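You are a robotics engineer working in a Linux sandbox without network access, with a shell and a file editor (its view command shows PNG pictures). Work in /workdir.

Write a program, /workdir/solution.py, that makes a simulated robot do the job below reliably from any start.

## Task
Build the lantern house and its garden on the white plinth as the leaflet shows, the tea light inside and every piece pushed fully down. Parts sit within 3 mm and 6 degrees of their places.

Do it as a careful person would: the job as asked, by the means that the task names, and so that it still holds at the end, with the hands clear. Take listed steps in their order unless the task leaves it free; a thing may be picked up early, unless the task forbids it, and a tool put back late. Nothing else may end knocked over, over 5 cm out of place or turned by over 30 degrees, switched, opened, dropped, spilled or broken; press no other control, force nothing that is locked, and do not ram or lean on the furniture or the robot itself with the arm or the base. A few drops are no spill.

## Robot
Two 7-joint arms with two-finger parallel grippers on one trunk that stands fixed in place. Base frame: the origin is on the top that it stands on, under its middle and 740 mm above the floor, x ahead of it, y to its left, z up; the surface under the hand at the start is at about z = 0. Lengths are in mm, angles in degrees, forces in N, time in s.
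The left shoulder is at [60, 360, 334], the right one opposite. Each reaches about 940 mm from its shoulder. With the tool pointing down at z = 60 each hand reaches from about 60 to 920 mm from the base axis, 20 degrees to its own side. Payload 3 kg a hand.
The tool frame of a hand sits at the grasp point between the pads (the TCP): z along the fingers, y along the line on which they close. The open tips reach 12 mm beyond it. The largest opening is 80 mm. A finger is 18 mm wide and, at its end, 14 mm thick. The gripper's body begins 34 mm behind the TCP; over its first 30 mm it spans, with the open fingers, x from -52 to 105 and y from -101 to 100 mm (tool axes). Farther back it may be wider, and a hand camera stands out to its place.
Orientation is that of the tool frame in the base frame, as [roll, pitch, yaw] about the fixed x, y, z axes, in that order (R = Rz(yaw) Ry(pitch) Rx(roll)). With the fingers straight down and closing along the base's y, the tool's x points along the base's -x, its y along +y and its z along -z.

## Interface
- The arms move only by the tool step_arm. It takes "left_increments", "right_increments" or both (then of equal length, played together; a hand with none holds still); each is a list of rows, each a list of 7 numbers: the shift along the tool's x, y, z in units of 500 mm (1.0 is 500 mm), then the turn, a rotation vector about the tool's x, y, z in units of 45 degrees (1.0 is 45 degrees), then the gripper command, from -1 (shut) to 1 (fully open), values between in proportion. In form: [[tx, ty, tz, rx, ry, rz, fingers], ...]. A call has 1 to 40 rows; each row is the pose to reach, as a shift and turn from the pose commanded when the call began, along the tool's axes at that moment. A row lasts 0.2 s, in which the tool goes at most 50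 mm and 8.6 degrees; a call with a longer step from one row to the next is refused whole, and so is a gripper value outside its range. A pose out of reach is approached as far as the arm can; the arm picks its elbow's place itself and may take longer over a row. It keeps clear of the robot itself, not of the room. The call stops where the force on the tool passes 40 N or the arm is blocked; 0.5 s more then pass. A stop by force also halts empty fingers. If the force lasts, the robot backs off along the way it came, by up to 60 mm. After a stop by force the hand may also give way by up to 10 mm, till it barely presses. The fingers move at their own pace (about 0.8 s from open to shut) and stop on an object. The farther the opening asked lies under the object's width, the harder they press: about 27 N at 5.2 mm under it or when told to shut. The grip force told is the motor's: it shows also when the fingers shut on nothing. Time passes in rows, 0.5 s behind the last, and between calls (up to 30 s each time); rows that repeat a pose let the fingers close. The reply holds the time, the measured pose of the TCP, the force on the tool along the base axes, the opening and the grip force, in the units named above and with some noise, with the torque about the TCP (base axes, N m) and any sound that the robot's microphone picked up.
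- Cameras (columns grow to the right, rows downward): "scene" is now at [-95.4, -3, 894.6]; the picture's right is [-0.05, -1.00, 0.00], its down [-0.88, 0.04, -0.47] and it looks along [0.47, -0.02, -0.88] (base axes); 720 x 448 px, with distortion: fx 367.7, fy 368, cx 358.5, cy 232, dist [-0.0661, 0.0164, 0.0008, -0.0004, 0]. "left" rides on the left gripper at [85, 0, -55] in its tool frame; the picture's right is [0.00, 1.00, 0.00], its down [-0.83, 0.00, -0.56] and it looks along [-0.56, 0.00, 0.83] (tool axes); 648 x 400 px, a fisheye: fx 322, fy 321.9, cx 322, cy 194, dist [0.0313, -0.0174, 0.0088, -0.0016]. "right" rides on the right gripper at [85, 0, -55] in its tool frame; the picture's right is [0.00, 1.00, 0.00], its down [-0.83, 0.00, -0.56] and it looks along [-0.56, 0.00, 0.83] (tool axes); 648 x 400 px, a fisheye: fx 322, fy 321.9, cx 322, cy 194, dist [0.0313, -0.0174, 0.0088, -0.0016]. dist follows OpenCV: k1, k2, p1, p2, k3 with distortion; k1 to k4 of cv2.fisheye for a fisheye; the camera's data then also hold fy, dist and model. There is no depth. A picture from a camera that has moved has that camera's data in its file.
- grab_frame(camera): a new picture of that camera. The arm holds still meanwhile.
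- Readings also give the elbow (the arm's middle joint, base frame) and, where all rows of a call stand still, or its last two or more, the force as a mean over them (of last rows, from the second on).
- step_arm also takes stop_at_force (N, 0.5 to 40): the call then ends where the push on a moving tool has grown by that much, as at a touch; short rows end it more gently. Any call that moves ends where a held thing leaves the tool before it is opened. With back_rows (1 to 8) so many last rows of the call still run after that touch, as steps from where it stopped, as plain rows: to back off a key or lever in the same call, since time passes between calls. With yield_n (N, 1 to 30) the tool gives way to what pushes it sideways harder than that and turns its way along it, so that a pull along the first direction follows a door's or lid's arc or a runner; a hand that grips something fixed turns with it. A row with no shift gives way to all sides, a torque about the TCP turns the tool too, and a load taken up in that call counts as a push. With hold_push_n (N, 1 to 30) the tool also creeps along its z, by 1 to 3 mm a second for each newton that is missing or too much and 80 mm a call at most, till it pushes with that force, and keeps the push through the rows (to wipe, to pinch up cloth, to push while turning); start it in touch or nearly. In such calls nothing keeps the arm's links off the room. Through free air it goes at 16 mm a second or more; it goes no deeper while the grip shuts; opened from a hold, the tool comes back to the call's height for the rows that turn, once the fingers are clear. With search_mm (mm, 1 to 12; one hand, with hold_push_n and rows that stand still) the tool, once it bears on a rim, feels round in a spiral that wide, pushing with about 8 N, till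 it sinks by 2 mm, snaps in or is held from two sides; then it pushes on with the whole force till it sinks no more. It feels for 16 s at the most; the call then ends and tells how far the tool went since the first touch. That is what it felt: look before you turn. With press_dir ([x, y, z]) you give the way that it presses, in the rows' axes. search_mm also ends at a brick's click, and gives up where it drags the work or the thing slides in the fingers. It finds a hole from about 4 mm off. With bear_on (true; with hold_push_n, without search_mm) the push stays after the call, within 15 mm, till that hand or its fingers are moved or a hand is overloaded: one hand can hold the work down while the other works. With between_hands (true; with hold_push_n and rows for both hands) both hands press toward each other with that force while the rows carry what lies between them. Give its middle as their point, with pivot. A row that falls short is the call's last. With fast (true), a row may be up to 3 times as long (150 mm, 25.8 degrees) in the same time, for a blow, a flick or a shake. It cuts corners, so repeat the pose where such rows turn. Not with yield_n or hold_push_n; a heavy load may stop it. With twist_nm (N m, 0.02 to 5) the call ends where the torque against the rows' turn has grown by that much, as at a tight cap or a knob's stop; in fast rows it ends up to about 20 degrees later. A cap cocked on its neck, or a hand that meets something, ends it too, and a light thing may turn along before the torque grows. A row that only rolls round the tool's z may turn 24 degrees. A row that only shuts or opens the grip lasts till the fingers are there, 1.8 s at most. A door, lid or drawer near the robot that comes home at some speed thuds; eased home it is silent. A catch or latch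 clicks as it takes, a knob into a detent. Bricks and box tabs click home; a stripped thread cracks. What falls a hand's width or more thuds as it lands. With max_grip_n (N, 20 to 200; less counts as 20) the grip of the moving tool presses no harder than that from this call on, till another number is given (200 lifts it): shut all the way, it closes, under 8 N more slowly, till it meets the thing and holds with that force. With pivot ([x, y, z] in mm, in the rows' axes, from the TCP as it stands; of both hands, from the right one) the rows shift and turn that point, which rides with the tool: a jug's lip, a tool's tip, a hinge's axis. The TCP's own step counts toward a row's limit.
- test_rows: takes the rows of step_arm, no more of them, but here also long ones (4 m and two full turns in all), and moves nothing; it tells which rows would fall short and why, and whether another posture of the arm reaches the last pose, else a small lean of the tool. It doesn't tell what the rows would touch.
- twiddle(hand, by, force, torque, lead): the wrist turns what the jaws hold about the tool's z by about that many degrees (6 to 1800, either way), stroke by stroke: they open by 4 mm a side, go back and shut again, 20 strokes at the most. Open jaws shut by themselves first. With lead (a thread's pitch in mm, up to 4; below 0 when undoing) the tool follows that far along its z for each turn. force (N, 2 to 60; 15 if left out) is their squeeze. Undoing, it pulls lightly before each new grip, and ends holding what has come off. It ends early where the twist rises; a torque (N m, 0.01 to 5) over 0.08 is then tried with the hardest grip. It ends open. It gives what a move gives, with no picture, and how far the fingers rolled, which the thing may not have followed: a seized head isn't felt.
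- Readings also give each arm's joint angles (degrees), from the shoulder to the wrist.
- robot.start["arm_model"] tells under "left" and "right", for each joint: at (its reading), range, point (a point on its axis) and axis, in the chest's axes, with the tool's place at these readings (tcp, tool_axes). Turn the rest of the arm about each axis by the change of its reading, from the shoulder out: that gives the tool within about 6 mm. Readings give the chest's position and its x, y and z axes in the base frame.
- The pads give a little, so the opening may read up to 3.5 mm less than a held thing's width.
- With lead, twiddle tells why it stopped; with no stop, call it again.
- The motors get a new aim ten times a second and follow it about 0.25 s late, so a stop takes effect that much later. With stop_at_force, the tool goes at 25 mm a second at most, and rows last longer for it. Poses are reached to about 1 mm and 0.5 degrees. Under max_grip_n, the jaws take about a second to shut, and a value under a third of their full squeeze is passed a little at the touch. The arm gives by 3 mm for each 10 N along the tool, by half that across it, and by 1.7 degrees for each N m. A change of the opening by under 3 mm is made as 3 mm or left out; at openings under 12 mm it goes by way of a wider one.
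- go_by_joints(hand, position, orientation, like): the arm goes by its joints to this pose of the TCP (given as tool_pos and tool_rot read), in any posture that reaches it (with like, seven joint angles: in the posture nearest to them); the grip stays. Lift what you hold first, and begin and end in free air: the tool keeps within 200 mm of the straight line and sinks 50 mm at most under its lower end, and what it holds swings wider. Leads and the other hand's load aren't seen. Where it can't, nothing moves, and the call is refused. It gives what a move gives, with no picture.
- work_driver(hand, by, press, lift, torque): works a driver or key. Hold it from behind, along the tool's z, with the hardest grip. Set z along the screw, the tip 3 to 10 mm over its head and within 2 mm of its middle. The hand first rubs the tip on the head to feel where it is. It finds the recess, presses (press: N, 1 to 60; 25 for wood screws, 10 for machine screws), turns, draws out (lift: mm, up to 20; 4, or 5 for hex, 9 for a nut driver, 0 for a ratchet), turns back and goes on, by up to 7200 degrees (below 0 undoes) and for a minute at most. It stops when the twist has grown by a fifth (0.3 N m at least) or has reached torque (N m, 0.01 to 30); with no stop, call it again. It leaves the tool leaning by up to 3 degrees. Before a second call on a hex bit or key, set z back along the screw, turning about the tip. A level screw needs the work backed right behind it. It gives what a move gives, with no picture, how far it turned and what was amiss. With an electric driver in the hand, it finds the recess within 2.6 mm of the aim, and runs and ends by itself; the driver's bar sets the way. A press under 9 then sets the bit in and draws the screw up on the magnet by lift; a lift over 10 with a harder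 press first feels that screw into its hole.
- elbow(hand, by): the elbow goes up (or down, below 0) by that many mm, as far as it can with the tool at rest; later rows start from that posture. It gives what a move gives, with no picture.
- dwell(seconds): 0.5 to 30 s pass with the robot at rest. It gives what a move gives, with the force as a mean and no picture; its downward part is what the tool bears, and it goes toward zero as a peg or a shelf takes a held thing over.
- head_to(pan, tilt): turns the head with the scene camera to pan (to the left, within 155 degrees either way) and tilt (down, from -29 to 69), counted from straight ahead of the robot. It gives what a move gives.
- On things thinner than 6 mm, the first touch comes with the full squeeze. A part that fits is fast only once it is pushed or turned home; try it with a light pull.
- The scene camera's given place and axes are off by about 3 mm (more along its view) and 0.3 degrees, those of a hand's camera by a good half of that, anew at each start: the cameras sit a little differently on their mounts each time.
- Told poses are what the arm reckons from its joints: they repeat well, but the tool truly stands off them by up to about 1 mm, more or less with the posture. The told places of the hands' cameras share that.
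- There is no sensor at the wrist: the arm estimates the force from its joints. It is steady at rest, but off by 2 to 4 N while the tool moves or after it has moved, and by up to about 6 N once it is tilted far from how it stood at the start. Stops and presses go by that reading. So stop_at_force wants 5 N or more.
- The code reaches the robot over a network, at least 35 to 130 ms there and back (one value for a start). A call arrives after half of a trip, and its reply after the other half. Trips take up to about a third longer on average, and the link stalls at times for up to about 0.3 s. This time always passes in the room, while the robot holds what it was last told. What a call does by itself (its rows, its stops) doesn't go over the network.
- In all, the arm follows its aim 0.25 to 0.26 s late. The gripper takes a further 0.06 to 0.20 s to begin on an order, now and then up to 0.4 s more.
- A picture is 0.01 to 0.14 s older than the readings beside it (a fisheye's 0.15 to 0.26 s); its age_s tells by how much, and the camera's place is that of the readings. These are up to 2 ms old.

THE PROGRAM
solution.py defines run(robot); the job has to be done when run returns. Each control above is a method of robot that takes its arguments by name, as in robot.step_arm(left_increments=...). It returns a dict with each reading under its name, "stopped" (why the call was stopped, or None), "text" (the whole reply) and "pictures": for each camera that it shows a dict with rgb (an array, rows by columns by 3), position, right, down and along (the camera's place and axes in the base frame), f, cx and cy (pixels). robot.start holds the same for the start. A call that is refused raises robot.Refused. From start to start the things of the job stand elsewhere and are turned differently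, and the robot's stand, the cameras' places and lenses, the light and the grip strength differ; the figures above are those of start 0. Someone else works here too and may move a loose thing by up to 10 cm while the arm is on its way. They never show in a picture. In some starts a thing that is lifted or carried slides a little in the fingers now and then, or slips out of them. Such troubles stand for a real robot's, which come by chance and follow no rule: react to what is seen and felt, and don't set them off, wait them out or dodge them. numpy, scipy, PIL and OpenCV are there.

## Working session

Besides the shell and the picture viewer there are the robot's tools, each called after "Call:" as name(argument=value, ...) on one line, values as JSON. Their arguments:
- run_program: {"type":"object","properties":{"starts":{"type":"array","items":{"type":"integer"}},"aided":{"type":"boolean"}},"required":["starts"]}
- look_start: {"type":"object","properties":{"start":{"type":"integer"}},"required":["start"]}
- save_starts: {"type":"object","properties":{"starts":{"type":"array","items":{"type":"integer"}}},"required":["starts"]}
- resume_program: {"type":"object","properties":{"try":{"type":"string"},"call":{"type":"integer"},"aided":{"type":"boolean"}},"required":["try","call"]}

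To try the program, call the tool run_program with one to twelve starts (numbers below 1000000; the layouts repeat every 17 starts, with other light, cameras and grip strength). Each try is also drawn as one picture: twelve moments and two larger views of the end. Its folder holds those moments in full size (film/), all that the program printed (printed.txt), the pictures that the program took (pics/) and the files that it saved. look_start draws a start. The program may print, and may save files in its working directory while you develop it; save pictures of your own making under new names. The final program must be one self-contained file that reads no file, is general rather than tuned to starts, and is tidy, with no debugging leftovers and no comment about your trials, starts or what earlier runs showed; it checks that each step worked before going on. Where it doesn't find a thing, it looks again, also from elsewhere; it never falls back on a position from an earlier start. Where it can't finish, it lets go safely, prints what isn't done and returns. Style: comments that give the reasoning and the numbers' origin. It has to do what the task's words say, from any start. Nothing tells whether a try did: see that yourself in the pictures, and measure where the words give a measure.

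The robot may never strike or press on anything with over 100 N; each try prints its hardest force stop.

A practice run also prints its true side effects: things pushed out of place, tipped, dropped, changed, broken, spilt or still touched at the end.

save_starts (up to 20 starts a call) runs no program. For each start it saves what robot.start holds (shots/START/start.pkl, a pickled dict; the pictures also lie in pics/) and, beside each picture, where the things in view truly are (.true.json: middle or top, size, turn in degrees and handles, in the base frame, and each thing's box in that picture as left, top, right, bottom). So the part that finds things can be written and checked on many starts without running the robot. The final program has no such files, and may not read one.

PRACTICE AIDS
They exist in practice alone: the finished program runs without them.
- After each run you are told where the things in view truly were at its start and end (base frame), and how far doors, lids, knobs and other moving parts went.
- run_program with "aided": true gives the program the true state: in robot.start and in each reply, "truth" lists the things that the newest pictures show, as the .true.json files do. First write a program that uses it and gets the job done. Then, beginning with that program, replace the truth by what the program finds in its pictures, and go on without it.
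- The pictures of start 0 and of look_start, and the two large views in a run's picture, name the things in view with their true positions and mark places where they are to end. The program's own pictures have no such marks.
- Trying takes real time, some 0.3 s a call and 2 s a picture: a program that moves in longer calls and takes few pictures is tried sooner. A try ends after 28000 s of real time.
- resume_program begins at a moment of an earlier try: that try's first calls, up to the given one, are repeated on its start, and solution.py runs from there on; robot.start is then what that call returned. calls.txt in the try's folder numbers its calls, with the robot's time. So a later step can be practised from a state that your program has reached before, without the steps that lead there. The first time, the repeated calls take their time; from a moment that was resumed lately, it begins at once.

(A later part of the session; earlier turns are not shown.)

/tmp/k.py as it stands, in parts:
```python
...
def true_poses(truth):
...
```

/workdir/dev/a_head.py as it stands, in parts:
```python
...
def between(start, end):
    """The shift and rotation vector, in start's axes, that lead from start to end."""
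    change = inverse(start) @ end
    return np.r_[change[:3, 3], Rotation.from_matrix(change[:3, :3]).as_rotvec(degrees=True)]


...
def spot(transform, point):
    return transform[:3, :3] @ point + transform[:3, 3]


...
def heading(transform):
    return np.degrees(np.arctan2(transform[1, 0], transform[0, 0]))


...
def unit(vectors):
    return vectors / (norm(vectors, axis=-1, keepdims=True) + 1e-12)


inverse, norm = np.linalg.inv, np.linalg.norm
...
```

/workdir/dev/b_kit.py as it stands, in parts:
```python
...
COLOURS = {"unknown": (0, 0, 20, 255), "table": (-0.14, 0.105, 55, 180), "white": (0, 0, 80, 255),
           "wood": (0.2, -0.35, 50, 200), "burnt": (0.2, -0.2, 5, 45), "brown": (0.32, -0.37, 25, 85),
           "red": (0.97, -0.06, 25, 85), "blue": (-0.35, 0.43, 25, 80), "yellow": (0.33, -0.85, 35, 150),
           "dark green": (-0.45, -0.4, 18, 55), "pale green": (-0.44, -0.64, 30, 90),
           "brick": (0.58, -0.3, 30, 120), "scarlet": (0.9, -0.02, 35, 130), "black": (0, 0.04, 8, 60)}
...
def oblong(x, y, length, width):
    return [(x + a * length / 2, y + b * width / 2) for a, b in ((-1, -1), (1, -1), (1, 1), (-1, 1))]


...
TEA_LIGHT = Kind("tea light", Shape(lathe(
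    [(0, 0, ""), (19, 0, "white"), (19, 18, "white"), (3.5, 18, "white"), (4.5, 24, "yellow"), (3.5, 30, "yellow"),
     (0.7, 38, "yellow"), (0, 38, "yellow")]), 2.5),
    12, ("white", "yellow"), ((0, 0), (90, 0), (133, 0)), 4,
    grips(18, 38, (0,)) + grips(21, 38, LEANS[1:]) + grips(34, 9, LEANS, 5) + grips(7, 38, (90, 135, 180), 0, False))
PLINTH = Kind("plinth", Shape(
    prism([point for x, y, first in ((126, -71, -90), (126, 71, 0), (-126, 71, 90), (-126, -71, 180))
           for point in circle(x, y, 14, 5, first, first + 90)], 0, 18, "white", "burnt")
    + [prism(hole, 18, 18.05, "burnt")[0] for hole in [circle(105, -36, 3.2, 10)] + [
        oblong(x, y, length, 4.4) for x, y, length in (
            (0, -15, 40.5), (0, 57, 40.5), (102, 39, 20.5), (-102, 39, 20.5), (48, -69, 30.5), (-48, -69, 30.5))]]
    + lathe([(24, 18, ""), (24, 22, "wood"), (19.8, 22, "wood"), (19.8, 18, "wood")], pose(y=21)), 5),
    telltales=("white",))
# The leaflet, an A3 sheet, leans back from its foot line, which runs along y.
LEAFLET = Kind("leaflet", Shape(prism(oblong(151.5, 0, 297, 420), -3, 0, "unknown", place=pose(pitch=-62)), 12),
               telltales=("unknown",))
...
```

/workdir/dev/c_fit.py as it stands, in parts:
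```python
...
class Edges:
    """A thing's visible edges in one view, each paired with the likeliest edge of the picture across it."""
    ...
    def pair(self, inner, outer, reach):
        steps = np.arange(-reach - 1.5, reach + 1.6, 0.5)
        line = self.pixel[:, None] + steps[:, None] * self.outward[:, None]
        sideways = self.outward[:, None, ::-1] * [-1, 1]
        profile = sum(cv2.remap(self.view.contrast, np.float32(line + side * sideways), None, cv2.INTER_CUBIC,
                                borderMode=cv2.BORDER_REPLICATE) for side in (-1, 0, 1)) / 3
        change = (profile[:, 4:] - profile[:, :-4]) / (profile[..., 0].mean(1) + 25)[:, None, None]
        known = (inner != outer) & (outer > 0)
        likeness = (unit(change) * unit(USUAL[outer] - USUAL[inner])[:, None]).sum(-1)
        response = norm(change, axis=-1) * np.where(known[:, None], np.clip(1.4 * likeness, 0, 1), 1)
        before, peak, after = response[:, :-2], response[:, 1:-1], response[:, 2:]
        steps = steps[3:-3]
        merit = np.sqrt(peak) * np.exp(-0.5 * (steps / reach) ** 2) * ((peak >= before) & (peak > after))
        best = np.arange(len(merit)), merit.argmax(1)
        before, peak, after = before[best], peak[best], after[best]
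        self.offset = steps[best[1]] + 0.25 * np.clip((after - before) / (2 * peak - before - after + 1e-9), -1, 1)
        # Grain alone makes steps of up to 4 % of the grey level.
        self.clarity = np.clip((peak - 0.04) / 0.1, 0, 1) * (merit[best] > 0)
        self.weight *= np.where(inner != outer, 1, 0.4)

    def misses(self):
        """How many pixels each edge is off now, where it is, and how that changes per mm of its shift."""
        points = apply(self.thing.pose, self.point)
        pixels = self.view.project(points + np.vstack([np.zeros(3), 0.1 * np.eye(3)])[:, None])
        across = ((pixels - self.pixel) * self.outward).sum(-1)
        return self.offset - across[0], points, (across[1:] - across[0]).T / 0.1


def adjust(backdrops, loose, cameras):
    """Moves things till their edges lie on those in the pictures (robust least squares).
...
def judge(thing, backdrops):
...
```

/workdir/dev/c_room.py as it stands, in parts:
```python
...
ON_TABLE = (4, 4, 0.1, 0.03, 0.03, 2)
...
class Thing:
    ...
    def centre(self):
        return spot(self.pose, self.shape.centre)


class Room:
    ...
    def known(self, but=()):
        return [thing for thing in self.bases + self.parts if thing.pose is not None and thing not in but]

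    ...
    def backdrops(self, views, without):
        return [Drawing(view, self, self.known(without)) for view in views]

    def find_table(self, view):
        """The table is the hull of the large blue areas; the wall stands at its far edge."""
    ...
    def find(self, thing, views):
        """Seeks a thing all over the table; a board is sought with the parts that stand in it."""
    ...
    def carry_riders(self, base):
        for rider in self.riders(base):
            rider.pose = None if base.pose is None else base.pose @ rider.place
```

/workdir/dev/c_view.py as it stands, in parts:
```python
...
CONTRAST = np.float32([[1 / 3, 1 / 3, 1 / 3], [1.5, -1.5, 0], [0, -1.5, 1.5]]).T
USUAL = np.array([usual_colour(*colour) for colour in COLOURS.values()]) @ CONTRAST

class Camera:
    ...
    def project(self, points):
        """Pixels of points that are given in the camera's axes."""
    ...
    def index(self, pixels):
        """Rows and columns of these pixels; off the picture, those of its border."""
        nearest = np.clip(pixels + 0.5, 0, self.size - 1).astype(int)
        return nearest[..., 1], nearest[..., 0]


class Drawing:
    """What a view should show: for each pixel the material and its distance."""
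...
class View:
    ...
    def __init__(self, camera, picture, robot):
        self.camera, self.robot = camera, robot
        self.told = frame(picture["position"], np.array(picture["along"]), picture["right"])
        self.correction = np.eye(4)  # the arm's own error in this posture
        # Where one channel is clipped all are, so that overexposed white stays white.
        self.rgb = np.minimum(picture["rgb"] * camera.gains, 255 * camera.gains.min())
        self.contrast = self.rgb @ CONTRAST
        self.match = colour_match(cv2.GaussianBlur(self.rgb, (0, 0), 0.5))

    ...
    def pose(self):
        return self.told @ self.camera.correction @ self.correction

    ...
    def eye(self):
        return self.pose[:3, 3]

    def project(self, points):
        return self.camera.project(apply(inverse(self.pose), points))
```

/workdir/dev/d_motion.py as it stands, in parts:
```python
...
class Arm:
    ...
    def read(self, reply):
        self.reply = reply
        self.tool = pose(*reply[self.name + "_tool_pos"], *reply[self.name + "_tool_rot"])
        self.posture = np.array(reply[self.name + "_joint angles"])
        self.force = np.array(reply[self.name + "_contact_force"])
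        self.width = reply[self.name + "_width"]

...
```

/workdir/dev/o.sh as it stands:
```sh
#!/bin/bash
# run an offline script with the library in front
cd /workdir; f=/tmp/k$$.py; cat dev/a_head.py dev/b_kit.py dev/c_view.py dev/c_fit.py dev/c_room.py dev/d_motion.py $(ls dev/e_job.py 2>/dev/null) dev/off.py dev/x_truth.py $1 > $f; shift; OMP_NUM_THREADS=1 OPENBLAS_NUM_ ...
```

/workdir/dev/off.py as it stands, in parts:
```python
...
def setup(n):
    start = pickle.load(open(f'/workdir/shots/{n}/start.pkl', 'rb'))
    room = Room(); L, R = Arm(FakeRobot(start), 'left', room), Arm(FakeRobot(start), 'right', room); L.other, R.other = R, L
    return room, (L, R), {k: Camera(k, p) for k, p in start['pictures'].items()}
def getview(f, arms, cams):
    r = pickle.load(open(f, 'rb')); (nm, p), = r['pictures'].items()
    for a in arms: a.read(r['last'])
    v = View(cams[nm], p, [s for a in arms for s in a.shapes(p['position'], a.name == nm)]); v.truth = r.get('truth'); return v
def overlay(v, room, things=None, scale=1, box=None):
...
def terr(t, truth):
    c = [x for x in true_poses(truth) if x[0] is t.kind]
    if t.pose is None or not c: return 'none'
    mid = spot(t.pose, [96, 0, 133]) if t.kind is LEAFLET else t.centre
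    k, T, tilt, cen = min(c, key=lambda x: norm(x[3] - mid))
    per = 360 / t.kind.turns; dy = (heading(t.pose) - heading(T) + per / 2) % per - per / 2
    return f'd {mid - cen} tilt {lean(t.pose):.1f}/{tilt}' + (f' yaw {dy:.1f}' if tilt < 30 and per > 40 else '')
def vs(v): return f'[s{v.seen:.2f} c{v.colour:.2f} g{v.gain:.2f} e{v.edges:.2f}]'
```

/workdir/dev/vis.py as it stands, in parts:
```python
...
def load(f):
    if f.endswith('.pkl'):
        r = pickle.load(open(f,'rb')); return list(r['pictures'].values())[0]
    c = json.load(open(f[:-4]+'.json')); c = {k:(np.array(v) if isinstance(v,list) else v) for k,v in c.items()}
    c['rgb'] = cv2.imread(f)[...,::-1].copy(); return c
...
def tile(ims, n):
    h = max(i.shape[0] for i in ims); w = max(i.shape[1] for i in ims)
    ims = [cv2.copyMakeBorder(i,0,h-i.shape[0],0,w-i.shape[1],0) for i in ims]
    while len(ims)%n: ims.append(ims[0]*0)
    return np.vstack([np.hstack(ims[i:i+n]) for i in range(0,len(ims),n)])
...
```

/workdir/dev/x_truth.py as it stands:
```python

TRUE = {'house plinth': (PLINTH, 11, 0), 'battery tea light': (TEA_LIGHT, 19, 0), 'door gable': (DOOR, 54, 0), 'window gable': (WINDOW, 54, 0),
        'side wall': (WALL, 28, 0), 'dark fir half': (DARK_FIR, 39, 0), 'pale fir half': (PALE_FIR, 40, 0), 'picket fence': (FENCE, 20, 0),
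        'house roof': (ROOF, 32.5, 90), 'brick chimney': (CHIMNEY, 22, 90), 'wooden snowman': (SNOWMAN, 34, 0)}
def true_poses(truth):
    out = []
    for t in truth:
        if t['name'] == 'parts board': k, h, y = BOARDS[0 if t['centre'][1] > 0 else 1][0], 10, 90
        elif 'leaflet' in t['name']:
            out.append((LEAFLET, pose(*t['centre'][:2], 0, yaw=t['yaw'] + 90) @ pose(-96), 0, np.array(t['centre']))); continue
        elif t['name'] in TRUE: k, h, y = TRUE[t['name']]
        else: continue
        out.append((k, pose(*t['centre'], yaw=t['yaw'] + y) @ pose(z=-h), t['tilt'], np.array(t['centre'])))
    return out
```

```bash
cd /workdir; python3 - <<'E'
s=open('/workdir/dev/b_kit.py').read()
s=s.replace('oblong(151.5, 0, 297, 420), -3, 0, "unknown", place=pose(pitch=-62))','oblong(143, 0, 286, 404), -3, 0, "unknown", place=pose(pitch=-68))').replace("# The leaflet, an A3 sheet, leans back","# The leaflet leans back")
open('/workdir/dev/b_kit.py','w').write(s)
E
cat >> dev/off.py <<'E'
def calib(n):
    room, arms, cams = setup(n)
    v = getview(f'runs/015_start{n}/scene.pkl', arms, cams)
    v.truth = [t for f in glob.glob(f'runs/015_start{n}/*.pkl') for t in pickle.load(open(f,'rb'))['truth']]
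    room.find_table(v)
    for t in room.bases[:3]: room.find(t,[v])
    V=[getview(f, arms, cams) for f in sorted(glob.glob(f'runs/015_start{n}/[lr][345].pkl'))]
    P=room.plinth
    for k in range(2):
        adjust(room.backdrops(V+[v],[P]),{P:(pose(*P.pose[:2,3],0,yaw=heading(P.pose)),ON_TABLE)},{**{c:c.doubt for c in cams.values()},**{w:np.array([.5,.5,.5,.05,.05,.05]) for w in V}})
    for c in cams.values(): c.doubt=np.array([.7,.7,.7,.07,.07,.07])
    return room, arms, cams, v, V
E
cat > /tmp/t4.py <<'E'
acc={}; ims=[]
for n in [1,4,6,7,15]:
    room, arms, cams, v, V = calib(n); P=room.plinth
    for w in V:
        e=Edges(P,Drawing(w,room,room.known()),2.5); m,pts,sl=e.misses()
        for p,mi,s,c in zip(e.point,m,sl@P.pose[:3,:3],e.clarity):
            i=np.flatnonzero((P.shape.edge_point==p).all(1))[0]; way=P.shape.edge_way[i]
            if c<0.8: continue
            if abs(way[0])>.999: acc.setdefault(('y',round(p[1],1),round(p[2]),int(np.sign(p[0])*(abs(p[0])>25))),[]).append(mi/s[1])
            elif abs(way[1])>.999: acc.setdefault(('x',round(p[0],1),round(p[2]),int(np.sign(p[1]))),[]).append(mi/s[0])
            elif norm(p[:2]-[105,-36])<5: acc.setdefault('hole',[]).append([*s[:2],s[:2]@unit(p[:2]-[105,-36]),mi])
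            elif norm(p[:2]-[0,21])<30: acc.setdefault('ring%d'%(norm(p[:2]-[0,21])>22),[]).append([*s[:2],s[:2]@unit(p[:2]-[0,21]),mi])
    if n==7: ims=[overlay(w,room,[P],3)[:800,350:1550] for w in (V[1],V[3])]
out=[]
for k in sorted(acc,key=str):
    a=np.array(acc[k])
    if a.ndim==2: out.append(f'{k} {np.linalg.lstsq(a[:,:3],a[:,3],rcond=None)[0]}')
    else: out.append(f'{k[0]}={k[1]} z{k[2]} s{k[3]}: {np.median(a):+.2f}')
print(' | '.join(out))
cv2.imwrite('/tmp/a.png', cv2.resize(tile(ims, 2),None,fx=.75,fy=.75,interpolation=cv2.INTER_AREA))
E
dev/o.sh /tmp/t4.py
```

```text
x=-112.2 z18 s1: +0.33 | x=-140.0 z18 s-1: -0.00 | x=-140.0 z18 s1: -0.05 | x=-20.2 z18 s-1: +0.22 | x=-20.2 z18 s1: +0.18 | x=-32.8 z18 s-1: -0.14 | x=-63.2 z18 s-1: +0.38 | x=-91.8 z18 s1: -0.10 | x=112.2 z18 s1: -0.35 | x=140.0 z18 s-1: -0.01 | x=140.0 z18 s1: +0.05 | x=20.2 z18 s-1: -0.20 | x=20.2 z18 s1: -0.25 | x=32.8 z18 s-1: +0.10 | x=63.2 z18 s-1: -0.34 | x=91.8 z18 s1: +0.13 | y=-12.8 z18 s0: +0.05 | y=-17.2 z18 s0: +0.80 | y=-33.0 z18 s1: +0.01 | y=-39.0 z18 s1: +0.81 | y=-66.8 z18 s-1: +0.09 | y=-66.8 z18 s1: +0.04 | y=-71.2 z18 s-1: +0.94 | y=-71.2 z18 s1: +0.91 | y=-85.0 z0 s-1: -0.03 | y=-85.0 z0 s0: -0.12 | y=-85.0 z0 s1: -0.01 | y=-85.0 z18 s-1: -0.56 | y=-85.0 z18 s0: -0.61 | y=-85.0 z18 s1: -0.60 | y=36.8 z18 s-1: +0.69 | y=36.8 z18 s1: +0.73 | y=41.2 z18 s-1: +0.04 | y=41.2 z18 s1: +0.01 | y=54.8 z18 s0: +0.68 | y=59.2 z18 s0: -0.03 | y=85.0 z0 s-1: -0.52 | y=85.0 z0 s0: -0.43 | y=85.0 z0 s1: -0.50 | y=85.0 z18 s-1: -0.42 | y=85.0 z18 s0: -0.47 | y=85.0 z18 s1: -0.45 | hole [-0.16  0.38 -0.32] | ring0 [-0.02  0.33 -0.15] | ring1 [-0.01  0.38 -0.48]
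```

```bash
cd /workdir; python3 - <<'E'
s=open('/workdir/dev/b_kit.py').read()
a=s.index('PLINTH = Kind')
h,t=s[:a],s[a:]
for x,y in (('105, -36','105, -35'),('0, -15,','0, -14,'),('0, 57,','0, 58,'),('102, 39,','102, 40,'),('48, -69,','48, -68,'),('y=21','y=22'),('0, 21,','0, 22,'),('(24, 18, ""), (24, 22','(23.6, 18, ""), (23.6, 22'),('19.8','19.6')):
    t=t.replace(x,y)
open('/workdir/dev/b_kit.py','w').write(h+t)
s=open('/workdir/dev/c_view.py').read()
s=s.replace("self.contrast = self.rgb @ CONTRAST","self.contrast = self.rgb ** 2 @ CONTRAST  # squared, as it is light that blurs evenly across an edge")
s=s.replace("for colour in COLOURS.values()]) @ CONTRAST","for colour in COLOURS.values()]) ** 2 @ CONTRAST")
open('/workdir/dev/c_view.py','w').write(s)
s=open('/workdir/dev/c_fit.py').read()
s=s.replace("        change = (profile[:, 4:] - profile[:, :-4]) / (profile[..., 0].mean(1) + 25)[:, None, None]\n","        level = np.sqrt(np.abs(profile[..., 0]).mean(1))[:, None, None]\n        change = (profile[:, 4:] - profile[:, :-4]) / (2 * level * (level + 25) + 1)\n")
open('/workdir/dev/c_fit.py','w').write(s)
E
dev/o.sh /tmp/t4.py
```

```text
x=-112.2 z18 s1: +0.03 | x=-140.0 z18 s-1: +0.01 | x=-140.0 z18 s1: +0.02 | x=-20.2 z18 s-1: -0.03 | x=-20.2 z18 s1: -0.04 | x=-32.8 z18 s-1: +0.06 | x=-63.2 z18 s-1: -0.00 | x=-91.8 z18 s1: +0.11 | x=112.2 z18 s1: +0.01 | x=140.0 z18 s-1: -0.02 | x=140.0 z18 s1: -0.03 | x=20.2 z18 s-1: +0.08 | x=20.2 z18 s1: +0.03 | x=32.8 z18 s-1: -0.08 | x=63.2 z18 s-1: +0.04 | x=91.8 z18 s1: -0.08 | y=-11.8 z18 s0: +0.02 | y=-16.2 z18 s0: -0.01 | y=-32.0 z18 s1: +0.04 | y=-38.0 z18 s1: -0.06 | y=-65.8 z18 s-1: +0.04 | y=-65.8 z18 s1: +0.03 | y=-70.2 z18 s-1: +0.01 | y=-70.2 z18 s1: -0.01 | y=-85.0 z0 s-1: -0.10 | y=-85.0 z0 s0: -0.21 | y=-85.0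 z0 s1: -0.06 | y=-85.0 z18 s-1: +0.02 | y=-85.0 z18 s0: +0.03 | y=-85.0 z18 s1: +0.03 | y=37.8 z18 s-1: -0.02 | y=37.8 z18 s1: -0.02 | y=42.2 z18 s-1: +0.02 | y=42.2 z18 s1: -0.00 | y=55.8 z18 s0: -0.03 | y=60.2 z18 s0: +0.01 | y=85.0 z0 s-1: +0.06 | y=85.0 z0 s0: +0.15 | y=85.0 z0 s1: +0.12 | y=85.0 z18 s-1: -0.03 | y=85.0 z18 s0: -0.03 | y=85.0 z18 s1: -0.03 | hole [-0.04  0.01  0.09] | ring0 [-0.01 -0.    0.  ] | ring1 [ 0.   -0.    0.01]
```

```bash
cd /workdir; cat > /tmp/t1.py <<'E'
ims=[]
for n in [int(a) for a in sys.argv[1:]]:
    room, arms, cams, v, V = calib(n)
    O=[getview(f, arms, cams) for f in sorted(glob.glob(f'runs/015_start{n}/[lr][012].pkl'))]
    print(n)
    for t in room.bases[1:] + room.parts[-4:]:
        r = room.find(t, [v]); s1=f'{t.name[:7]} {vs(r)} {terr(t, v.truth)}'
        if t in room.parts:
            r = room.find(t, [v]+(O[:3] if t.kind is TEA_LIGHT else O[3:])); s1+=f' || {vs(r)} {terr(t, v.truth)} {np.sort([x[0] for x in room.results])[::-1][:2].round(1)}'
        if t not in room.boards or r.edges<.8: print('  ', s1)
E
dev/o.sh /tmp/t1.py 1 4 6 7 > /tmp/o1 & dev/o.sh /tmp/t1.py 9 10 15 16 > /tmp/o2; wait; cat /tmp/o1 /tmp/o2 | sed -E 's/([0-9]\.[0-9])[0-9]([] ])/\1\2/g; s/  +/ /g'
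```

```text
1
 house p [s0.6 c0.9 g0.9 e0.7] d [ 0.4 0.1 -0.0] tilt 0.0/0 yaw 0.0
 leaflet [s1.0 c0.9 g0.4 e0.4] none
 roof [s0.9 c0.9 g0.8 e0.5] d [154.5 199.1 -13.8] tilt 139.0/0 yaw 89.6 || [s0.9 c0.9 g0.8 e0.8] d [ 1.4 0.9 -0.6] tilt 0.5/0 yaw 0.0 [4.7 3. ]
 snowman [s0.8 c0.7 g0.5 e0.7] d [ 0.2 -1. -0.5] tilt 94.1/94 || [s0.9 c0.8 g0.7 e0.7] d [ 0.6 0.5 -1.3] tilt 94.9/94 [4.1 2.3]
 chimney [s0.6 c0.9 g0.9 e0.8] d [-2.6 2.3 3.7] tilt 88.4/88 || [s0.8 c0.8 g0.8 e0.7] d [-1.0 0.7 1.0] tilt 92.3/88 [3.9 3.7]
 tea lig [s0.8 c1.0 g0.9 e0.4] none || [s0.8 c0.9 g0.8 e0.4] d [ 337.0 -123.9 -9.8] tilt 125.0/19 [3.7 3.6]
4
 leaflet [s1.0 c0.9 g0.4 e0.6] d [6.1 0.1 1.1] tilt 0.0/0 yaw 0.2
 roof [s0.8 c0.8 g0.6 e0.7] d [ 2.5 -0.1 0.4] tilt 0.9/0 yaw -0.2 || [s0.9 c0.8 g0.7 e0.8] d [1.3 0.3 0.3] tilt 0.4/0 yaw 0.0 [4.6 2.6]
 snowman [s0.3 c0.9 g0.3 e0.4] d [203.8 377.5 -17.7] tilt 84.2/0 || [s0.7 c0.5 g0.3 e0.7] d [ 0.7 -0.3 -0.0] tilt 0.5/0 [2.6 1.2]
 chimney [s0.7 c0.8 g0.8 e0.7] d [-2.8 4.1 7.3] tilt 76.9/88 || [s0.8 c0.8 g0.8 e0.8] d [0.0 0.5 1.3 ] tilt 81.7/88 [4.1 3.8]
 tea lig [s0.9 c1.0 g0.9 e0.2] none || [s0.9 c0.6 g0.4 e0.8] d [-1.3 -1.5 2.0] tilt 26.1/19 [3.1 2.4]
6
 house p [s0.4 c0.9 g0.9 e0.7] d [ 0.1 -0.4 -0.0] tilt 0.0/0 yaw -0.1
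 leaflet [s1.0 c0.9 g0.5 e0.3] none
 roof [s0.8 c0.9 g0.8 e0.5] d [127.7 253.5 -13.4] tilt 139.3/0 yaw 87.2 || [s0.9 c0.8 g0.7 e0.8] d [-0.7 -0.6 -0.1] tilt 0.5/0 yaw -0.2 [4.8 3.2]
 snowman [s0.8 c0.7 g0.6 e0.4] none || [s0.8 c0.7 g0.6 e0.2] none [2.3 2.3]
 chimney [s0.6 c0.7 g0.7 e0.5] d [217.7 305.1 -5.7 ] tilt 40.4/0 yaw 6.0 || [s0.7 c0.8 g0.7 e0.7] d [-0.6 -1.0 -1.5] tilt 0.3/0 yaw -0.4 [3.5 3.3]
 tea lig [s0.8 c1.0 g0.9 e0.4] none || [s0.9 c0.9 g0.8 e0.3] none [3.5 3.5]
7
 garden [s0.6 c0.6 g0.6 e0.3] none
 leaflet [s1.0 c0.9 g0.4 e0.5] d [-4.9 3.1 1.1] tilt 0.0/0 yaw 0.2
 roof [s0.8 c0.8 g0.7 e0.8] d [ 4.3 -1.5 -4.8] tilt 1.1/0 yaw 0.4 || [s0.9 c0.9 g0.8 e0.9] d [-0.8 -0.4 -0.5] tilt 0.1/0 yaw -0.0 [4.9 2.7]
 snowman [s0.4 c0.5 g0.4 e0.8] d [ 1.8 -1.7 0.3] tilt 8.4/0 || [s0.7 c0.6 g0.4 e0.7] d [-0.9 -0.8 -0.7] tilt 0.4/0 [3. 1.9]
 chimney [s0.7 c0.7 g0.7 e0.3] none || [s0.7 c0.8 g0.8 e0.5] d [-2.0 1.4 -2.8] tilt 8.3/0 yaw 0.6 [3.6 3.6]
 tea lig [s0.8 c0.2 g0.2 e0.1] none || [s0.9 c0.7 g0.5 e0.5] d [-0.9 -1.7 3.6] tilt 10.6/0 [2.9 2.6]
9
 leaflet [s1.0 c0.9 g0.5 e0.4] none
 roof [s0.9 c0.9 g0.8 e0.5] d [163.4 93.9 -12.8] tilt 140.4/0 yaw 86.3 || [s0.9 c0.8 g0.8 e0.7] d [ 0.6 -1.0 0.8] tilt 0.4/0 yaw -0.1 [4.3 3. ]
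 snowman [s0.8 c0.6 g0.5 e0.4] none || [s0.9 c0.7 g0.5 e0.8] d [-0.5 -0.4 -1.7 ] tilt 93.2/94 [3.5 3.4]
 chimney [s0.6 c0.7 g0.6 e0.4] d [316.4 488.5 -13.3] tilt 83.3/0 yaw -28.6 || [s0.7 c0.8 g0.7 e0.7] d [ 0.3 -0.7 -1.3] tilt 2.2/0 yaw 89.2 [3.7 3.6]
 tea lig [s0.8 c1.0 g0.9 e0.3] none || [s0.9 c0.9 g0.8 e0.4] none [3.7 3.7]
10
 leaflet [s1.0 c0.9 g0.4 e0.4] d [-7.9 5.3 1.1] tilt 0.0/0 yaw 0.1
 roof [s0.8 c0.8 g0.6 e0.7] d [1.1 0.5 0.2] tilt 0.7/0 yaw -0.4 || [s0.9 c0.8 g0.7 e0.8] d [0.0 1.6 0.0] tilt 0.4/0 yaw -0.1 [4.7 2.6]
 snowman [s0.4 c0.5 g0.1 e0.8] none || [s0.7 c0.6 g0.3 e0.8] d [-0.2 1.4 -1.5] tilt 0.7/0 [2.7 2.3]
 chimney [s0.5 c0.8 g0.8 e0.8] d [-6.0 8.7 11.8] tilt 53.8/88 || [s0.7 c0.8 g0.7 e0.8] d [ 0.1 1.2 -1.7] tilt 88.5/88 [4.2 3.9]
 tea lig [s0.8 c0.7 g0.4 e0.8] d [ 0.1 -0.5 0.5] tilt 20.7/18 || [s0.8 c0.9 g0.6 e0.4] none [3. 3.]
15
 house p [s0.5 c0.9 g0.8 e0.6] d [-1.1 2.2 -0.0] tilt 0.0/0 yaw 0.1
 leaflet [s1.0 c0.9 g0.5 e0.4] none
 roof [s0.9 c0.8 g0.7 e0.9] d [-1.3 2.1 3.1] tilt 1.6/0 yaw -0.1 || [s0.9 c0.9 g0.8 e0.8] d [-0.9 0.7 0.2] tilt 0.5/0 yaw -0.1 [4.5 3.1]
 snowman [s0.9 c0.6 g0.6 e0.2] none || [s0.9 c0.7 g0.6 e0.1] none [2.2 2.1]
 chimney [s0.6 c0.7 g0.6 e0.4] none || [s0.7 c0.8 g0.7 e0.7] d [-1.2 0.2 -0.9] tilt 0.9/0 yaw 0.3 [3.8 3.7]
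 tea lig [s0.8 c1.0 g0.9 e0.3] none || [s0.9 c0.9 g0.9 e0.2] none [3.6 3.6]
16
 house p [s0.6 c0.9 g0.9 e0.7] d [ 0.5 1.5 -0.0] tilt 0.0/0 yaw -0.2
 leaflet [s1.0 c0.9 g0.5 e0.4] none
 roof [s0.9 c0.8 g0.7 e0.9] d [1. 0.7 0.3] tilt 1.3/0 yaw -0.3 || [s0.9 c0.9 g0.8 e0.9] d [-0.4 0.1 -0.0] tilt 0.2/0 yaw -0.3 [4.9 2.4]
 snowman [s0.7 c0.7 g0.5 e0.7] d [-1.8 2.6 1.4] tilt 100.6/94 || [s0.9 c0.8 g0.7 e0.8] d [-0.6 0.7 -0.7] tilt 95.0/94 [4.1 1.3]
 chimney [s0.5 c0.8 g0.8 e0.7] d [-8.9 9.5 17.4] tilt 65.4/88 || [s0.6 c0.8 g0.7 e0.8] d [-0.3 -0.1 0.1] tilt 88.5/88 [4.1 3.7]
 tea lig [s0.8 c0.8 g0.8 e0.8] d [-0.6 -0.8 1.7] tilt 22.1/17 || [s0.9 c0.7 g0.5 e0.8] d [-0.3 0.2 0.5] tilt 17.7/17 [3.9 3.1]
```

```bash
cd /workdir; python3 - <<'E'
s=open('/workdir/dev/off.py').read()
a=s.index("    P=room.plinth\n"); b=s.index("    return room, arms, cams, v, V")
s=s[:a]+'''    B=[b for b in room.bases[:3] if b.pose is not None]
    for S in (B[:1],B):
        adjust(room.backdrops(V+[v],S),{P:(P.pose,ON_TABLE) for P in S},{**{c:c.doubt for c in cams.values()},**{w:np.array([.5,.5,.5,.05,.05,.05]) for w in V}})
        for b in B: room.carry_riders(b)
    for c in cams.values(): c.doubt=c.doubt*0.4
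'''+s[b:]
open('/workdir/dev/off.py','w').write(s)
E
cat > /tmp/t4.py <<'E'
ims=[]
for n in [1,6,16]:
    room, arms, cams, v, V = calib(n)
    V+=[getview(f, arms, cams) for f in sorted(glob.glob(f'runs/015_start{n}/[lr][012].pkl'))]
    T=[x for x in true_poses(v.truth) if x[0] is LEAFLET]
    L=room.leaflet; room.find(L,[v]); best=max(room.results,key=lambda r:r[0])[2]
    T=T[0][1] if T else best
    print(between(T,best), between(np.eye(4),v.camera.correction))
    L.pose=best
    if n==6: ims+=[overlay(v, room, [L], scale=3, box=700)[50:600]]+[overlay(w,room,[L],2)[250:] for w in (V[1],)]
    for k in range(4): adjust(room.backdrops([v]+V,[L]),{L:(L.pose,(9,9,9,3,3,3))},{})
    print('   leaflet',between(T,L.pose),vs(judge(L,room.backdrops([v],[L]))))
cv2.imwrite('/tmp/a.png', np.hstack(ims))
E
dev/o.sh /tmp/t4.py
```

```text
[-4.07 -1.97  1.12 -0.    0.    0.14] [-5.19 -3.33  2.04 -0.23  0.2   0.17]
   leaflet [ 2.08  1.5  -5.47  0.21  4.31 -0.36] [s0.99 c0.97 g0.50 e0.48]
[ 0.76  1.41  1.12 -0.    0.   -2.76] [ 2.17  2.89  0.85 -0.11 -0.28  0.5 ]
   leaflet [ 6.12 -1.46  6.2  -1.59  1.44 -1.83] [s1.00 c0.97 g0.51 e0.20]
[ 0.  0.  0.  0.  0. -0.] [ 0.28  1.53  1.94 -0.14 -0.07 -0.02]
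   leaflet [11.26  9.61 -1.36  0.31 -4.7  -2.19] [s1.00 c0.96 g0.52 e0.45]
```

View /tmp/a.png

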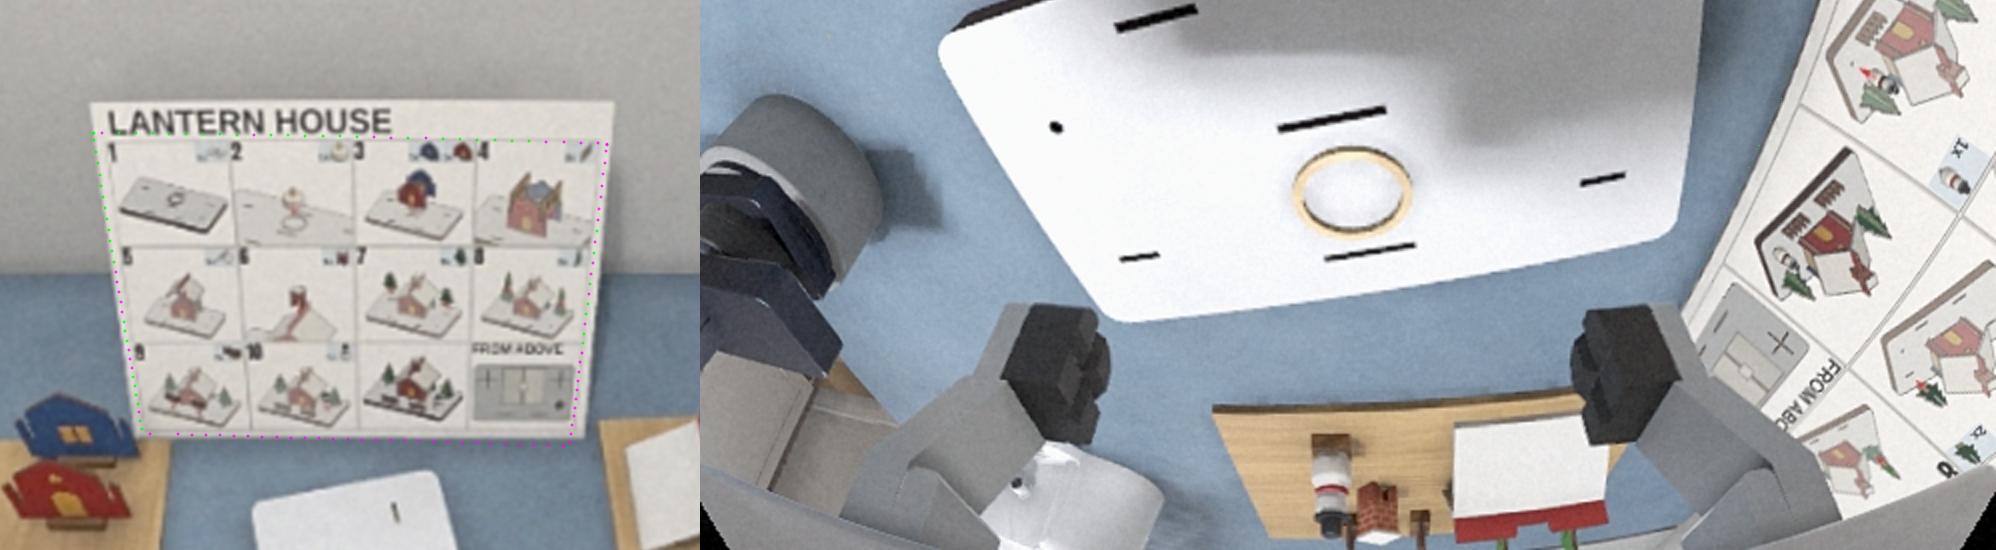

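```bash
cd /workdir; cat > /tmp/t5.py <<'E'
for n in [1,6]:
    room, arms, cams, v, V = calib(n)
    L=room.leaflet; room.find(L,[v]); L.pose=max(room.results,key=lambda r:r[0])[2]
    if n==1:
        V+=[getview(f, arms, cams) for f in sorted(glob.glob(f'runs/015_start{n}/[lr][012].pkl'))]
        judge(L,room.backdrops([v],[L])); continue
    c=(v.project(L.centre[None])[0]*3).astype(int)
    px=(np.array([[90,101],[614,101],[133,436],[585,438]])+[0,50]+c-349.5+.5)/3-.5
    rays=np.array([cv2.getRectSubPix(v.camera.rays,(1,1),tuple(p))[0,0] for p in px])@v.pose[:3,:3].T
    at=lambda r,z: v.eye+r*(z-v.eye[2])/r[2]
    print([x for x in true_poses(v.truth) if x[0] is LEAFLET][0][1][:3,3])
    for z in (0,8): print(at(rays[2],z),at(rays[3],z))
    for z in (255,265): print(at(rays[0],z),at(rays[1],z))
E
dev/o.sh /tmp/t5.py
```

```text
[484.  45.   0.]
[491.83 256.87   0.  ] [ 484.21 -171.01    0.  ]
[486.53 254.54   8.  ] [ 478.98 -169.5     8.  ]
[652.34 254.4  255.  ] [ 644.15 -174.26  255.  ]
[640.53 250.36 265.  ] [ 632.47 -171.55  265.  ]
```

```bash
cd /workdir; python3 - <<'E'
s=open('/workdir/dev/b_kit.py').read()
s=s.replace('oblong(143, 0, 286, 404), -3, 0, "unknown", place=pose(pitch=-68))','oblong(148.5, 0, 297, 420), -3, 0, "unknown", place=pose(z=8, pitch=-60))').replace("# The leaflet leans back","# The leaflet, an A3 sheet, leans back")
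open('/workdir/dev/b_kit.py','w').write(s)
E
cat > /tmp/t1.py <<'E'
def err(t,truth):
    c=[x for x in true_poses(truth) if x[0] is t.kind]
    if not c: return 0
    if t.pose is None: return 99
    mid = spot(t.pose, [96, 0, 133]) if t.kind is LEAFLET else t.centre
    return min(norm(x[3]-mid) for x in c)
for n in [int(a) for a in sys.argv[1:]]:
    room, arms, cams, v, V = calib(n)
    O=[getview(f, arms, cams) for f in sorted(glob.glob(f'runs/015_start{n}/[lr][012].pkl'))]
    for t in room.bases[1:] + room.parts[-4:]:
        r = room.find(t, [v]); bad=err(t,v.truth)>12; s1=f'{t.name[:7]} {vs(r)} {err(t, v.truth):.1f}'
        if t in room.parts:
            r = room.find(t, [v]+(O[:3] if t.kind is TEA_LIGHT else O[3:])); s1+=f' || {vs(r)} {terr(t, v.truth)} {np.sort([x[0] for x in room.results])[::-1][:2].round(1)}'
        if bad or err(t,v.truth)>3 or r.edges<.7: print(n, s1)
E
dev/o.sh /tmp/t1.py 1 4 6 7 > /tmp/o1 & dev/o.sh /tmp/t1.py 9 10 15 16 > /tmp/o2; wait; cat /tmp/o1 /tmp/o2 | sed -E 's/  +/ /g'
```

```text
1 house p [s0.59 c1.00 g0.97 e0.92] 5.8
1 garden [s0.79 c0.82 g0.80 e0.95] 5.8
1 leaflet [s1.00 c0.98 g0.46 e0.41] 99.0
1 roof [s0.88 c0.92 g0.84 e0.60] 442.2 || [s0.91 c0.90 g0.83 e0.90] d [ 1.37 1.13 -0.21] tilt 0.5/0 yaw 0.0 [4.7 3. ]
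1 tea lig [s0.83 c1.00 g0.93 e0.37] 99.0 || [s0.85 c0.98 g0.87 e0.39] none [3.6 3.6]
4 house p [s0.69 c0.98 g0.92 e0.93] 4.5
4 garden [s0.66 c0.74 g0.72 e0.91] 7.8
4 leaflet [s1.00 c0.97 g0.45 e0.65] 10.0
4 snowman [s0.53 c0.52 g0.20 e0.80] 99.0 || [s0.77 c0.59 g0.41 e0.78] d [ 0.89 -0.3 0.04] tilt 0.6/0 [2.7 1.3]
4 chimney [s0.70 c0.90 g0.85 e0.79] 16.9 || [s0.79 c0.89 g0.82 e0.85] d [0.12 0.22 1.17] tilt 81.9/88 [4.1 3.3]
6 house p [s0.49 c0.97 g0.94 e0.91] 6.9
6 garden [s0.73 c0.76 g0.75 e0.85] 5.9
6 leaflet [s1.00 c0.97 g0.48 e0.39] 99.0
6 roof [s0.87 c0.89 g0.82 e0.55] 281.7 || [s0.92 c0.89 g0.81 e0.89] d [-0.83 -0.64 -0.05] tilt 0.6/0 yaw -0.2 [4.6 4.6]
6 snowman [s0.84 c0.72 g0.63 e0.37] 99.0 || [s0.87 c0.69 g0.61 e0.23] none [2.3 2.3]
6 chimney [s0.66 c0.76 g0.70 e0.44] 99.0 || [s0.70 c0.88 g0.74 e0.70] d [-0.7 -1.18 -1.86] tilt 0.2/0 yaw -0.4 [3.5 3.5]
6 tea lig [s0.86 c1.00 g0.93 e0.38] 99.0 || [s0.92 c0.98 g0.89 e0.22] none [3.4 3.3]
7 house p [s0.64 c0.96 g0.93 e0.96] 6.8
7 garden [s0.70 c0.75 g0.73 e0.87] 7.5
7 leaflet [s1.00 c0.97 g0.47 e0.44] 99.0
7 roof [s0.89 c0.91 g0.83 e0.40] 99.0 || [s0.92 c0.89 g0.82 e0.92] d [-0.89 -0.53 0.4 ] tilt 0.1/0 yaw -0.1 [4.9 3.7]
7 snowman [s0.81 c0.73 g0.66 e0.38] 99.0 || [s0.87 c0.68 g0.61 e0.24] none [2.3 2.2]
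7 chimney [s0.62 c0.73 g0.67 e0.54] 580.2 || [s0.72 c0.85 g0.67 e0.73] d [-1.76 -0.28 -0.28] tilt 2.9/0 yaw 1.2 [3.6 3.4]
7 tea lig [s0.86 c1.00 g0.93 e0.33] 99.0 || [s0.92 c0.99 g0.92 e0.34] none [3.7 3.6]
9 house p [s0.44 c0.99 g0.97 e0.94] 8.6
9 garden [s0.84 c0.81 g0.79 e0.94] 4.1
9 leaflet [s1.00 c0.96 g0.43 e0.39] 99.0
9 roof [s0.92 c0.96 g0.87 e0.41] 99.0 || [s0.95 c0.90 g0.82 e0.80] d [ 1.04 -0.81 0.68] tilt 0.3/0 yaw -0.1 [4.3 3.1]
9 snowman [s0.86 c0.73 g0.65 e0.36] 99.0 || [s0.94 c0.74 g0.49 e0.81] d [-0.28 -0.3 -1.34] tilt 93.1/94 [3.5 2.1]
9 chimney [s0.65 c0.73 g0.66 e0.56] 589.1 || [s0.73 c0.89 g0.76 e0.76] d [ 0.76 -0.69 -1.9 ] tilt 0.5/0 yaw 89.3 [3.8 3.8]
9 tea lig [s0.87 c1.00 g0.92 e0.39] 99.0 || [s0.91 c0.96 g0.90 e0.41] none [3.7 3.5]
10 house p [s0.68 c0.98 g0.97 e0.94] 4.8
10 garden [s0.58 c0.72 g0.70 e0.93] 3.6
10 leaflet [s1.00 c0.97 g0.46 e0.32] 99.0
10 roof [s0.88 c0.93 g0.82 e0.42] 99.0 || [s0.91 c0.87 g0.78 e0.89] d [-0.11 1.53 -0.1 ] tilt 0.5/0 yaw -0.1 [4.7 3.5]
10 snowman [s0.80 c0.74 g0.64 e0.39] 99.0 || [s0.72 c0.61 g0.36 e0.80] d [-0.23 1.52 -1.55] tilt 0.6/0 [2.8 2.4]
10 chimney [s0.46 c0.85 g0.81 e0.77] 18.5 || [s0.72 c0.87 g0.80 e0.82] d [ 0.27 0.86 -0.94] tilt 87.5/88 [4.2 4. ]
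10 tea lig [s0.84 c1.00 g0.93 e0.48] 609.2 || [s0.92 c0.98 g0.91 e0.45] d [ 338.77 -196.73 -8.12] tilt 120.9/18 [4. 3.8]
15 house p [s0.42 c0.98 g0.94 e0.88] 5.6
15 leaflet [s1.00 c0.96 g0.52 e0.40] 99.0
15 roof [s0.90 c0.91 g0.85 e0.39] 99.0 || [s0.95 c0.89 g0.83 e0.85] d [-1. 0.77 0.73] tilt 0.5/0 yaw -0.0 [4.6 3.2]
15 snowman [s0.86 c0.66 g0.60 e0.31] 99.0 || [s0.91 c0.64 g0.57 e0.24] none [2.2 2.2]
15 chimney [s0.69 c0.75 g0.70 e0.40] 99.0 || [s0.74 c0.90 g0.79 e0.75] d [-1.37 0.22 -0.94] tilt 0.5/0 yaw 0.7 [3.8 3.7]
15 tea lig [s0.84 c1.00 g0.94 e0.31] 99.0 || [s0.91 c0.99 g0.93 e0.31] none [3.7 3.6]
16 house p [s0.62 c0.98 g0.93 e0.89] 5.7
16 garden [s0.79 c0.80 g0.77 e0.89] 4.6
16 leaflet [s1.00 c0.97 g0.45 e0.43] 0.0
16 roof [s0.88 c0.91 g0.85 e0.60] 231.6 || [s0.92 c0.91 g0.84 e0.92] d [-0.36 0.15 0.42] tilt 0.0/0 yaw -0.3 [4.9 3.1]
16 snowman [s0.84 c0.75 g0.67 e0.35] 99.0 || [s0.97 c0.81 g0.66 e0.83] d [-0.15 0.05 -0.97] tilt 94.7/94 [3.9 2.2]
16 chimney [s0.43 c0.96 g0.95 e0.73] 16.3 || [s0.71 c0.86 g0.81 e0.82] d [-0.9 -0.68 0.18] tilt 86.8/88 [4.1 3.6]
16 tea lig [s0.85 c1.00 g0.94 e0.46] 595.2 || [s0.92 c0.76 g0.64 e0.83] d [-0.08 0.14 1.69] tilt 20.4/17 [3.9 3.7]
```

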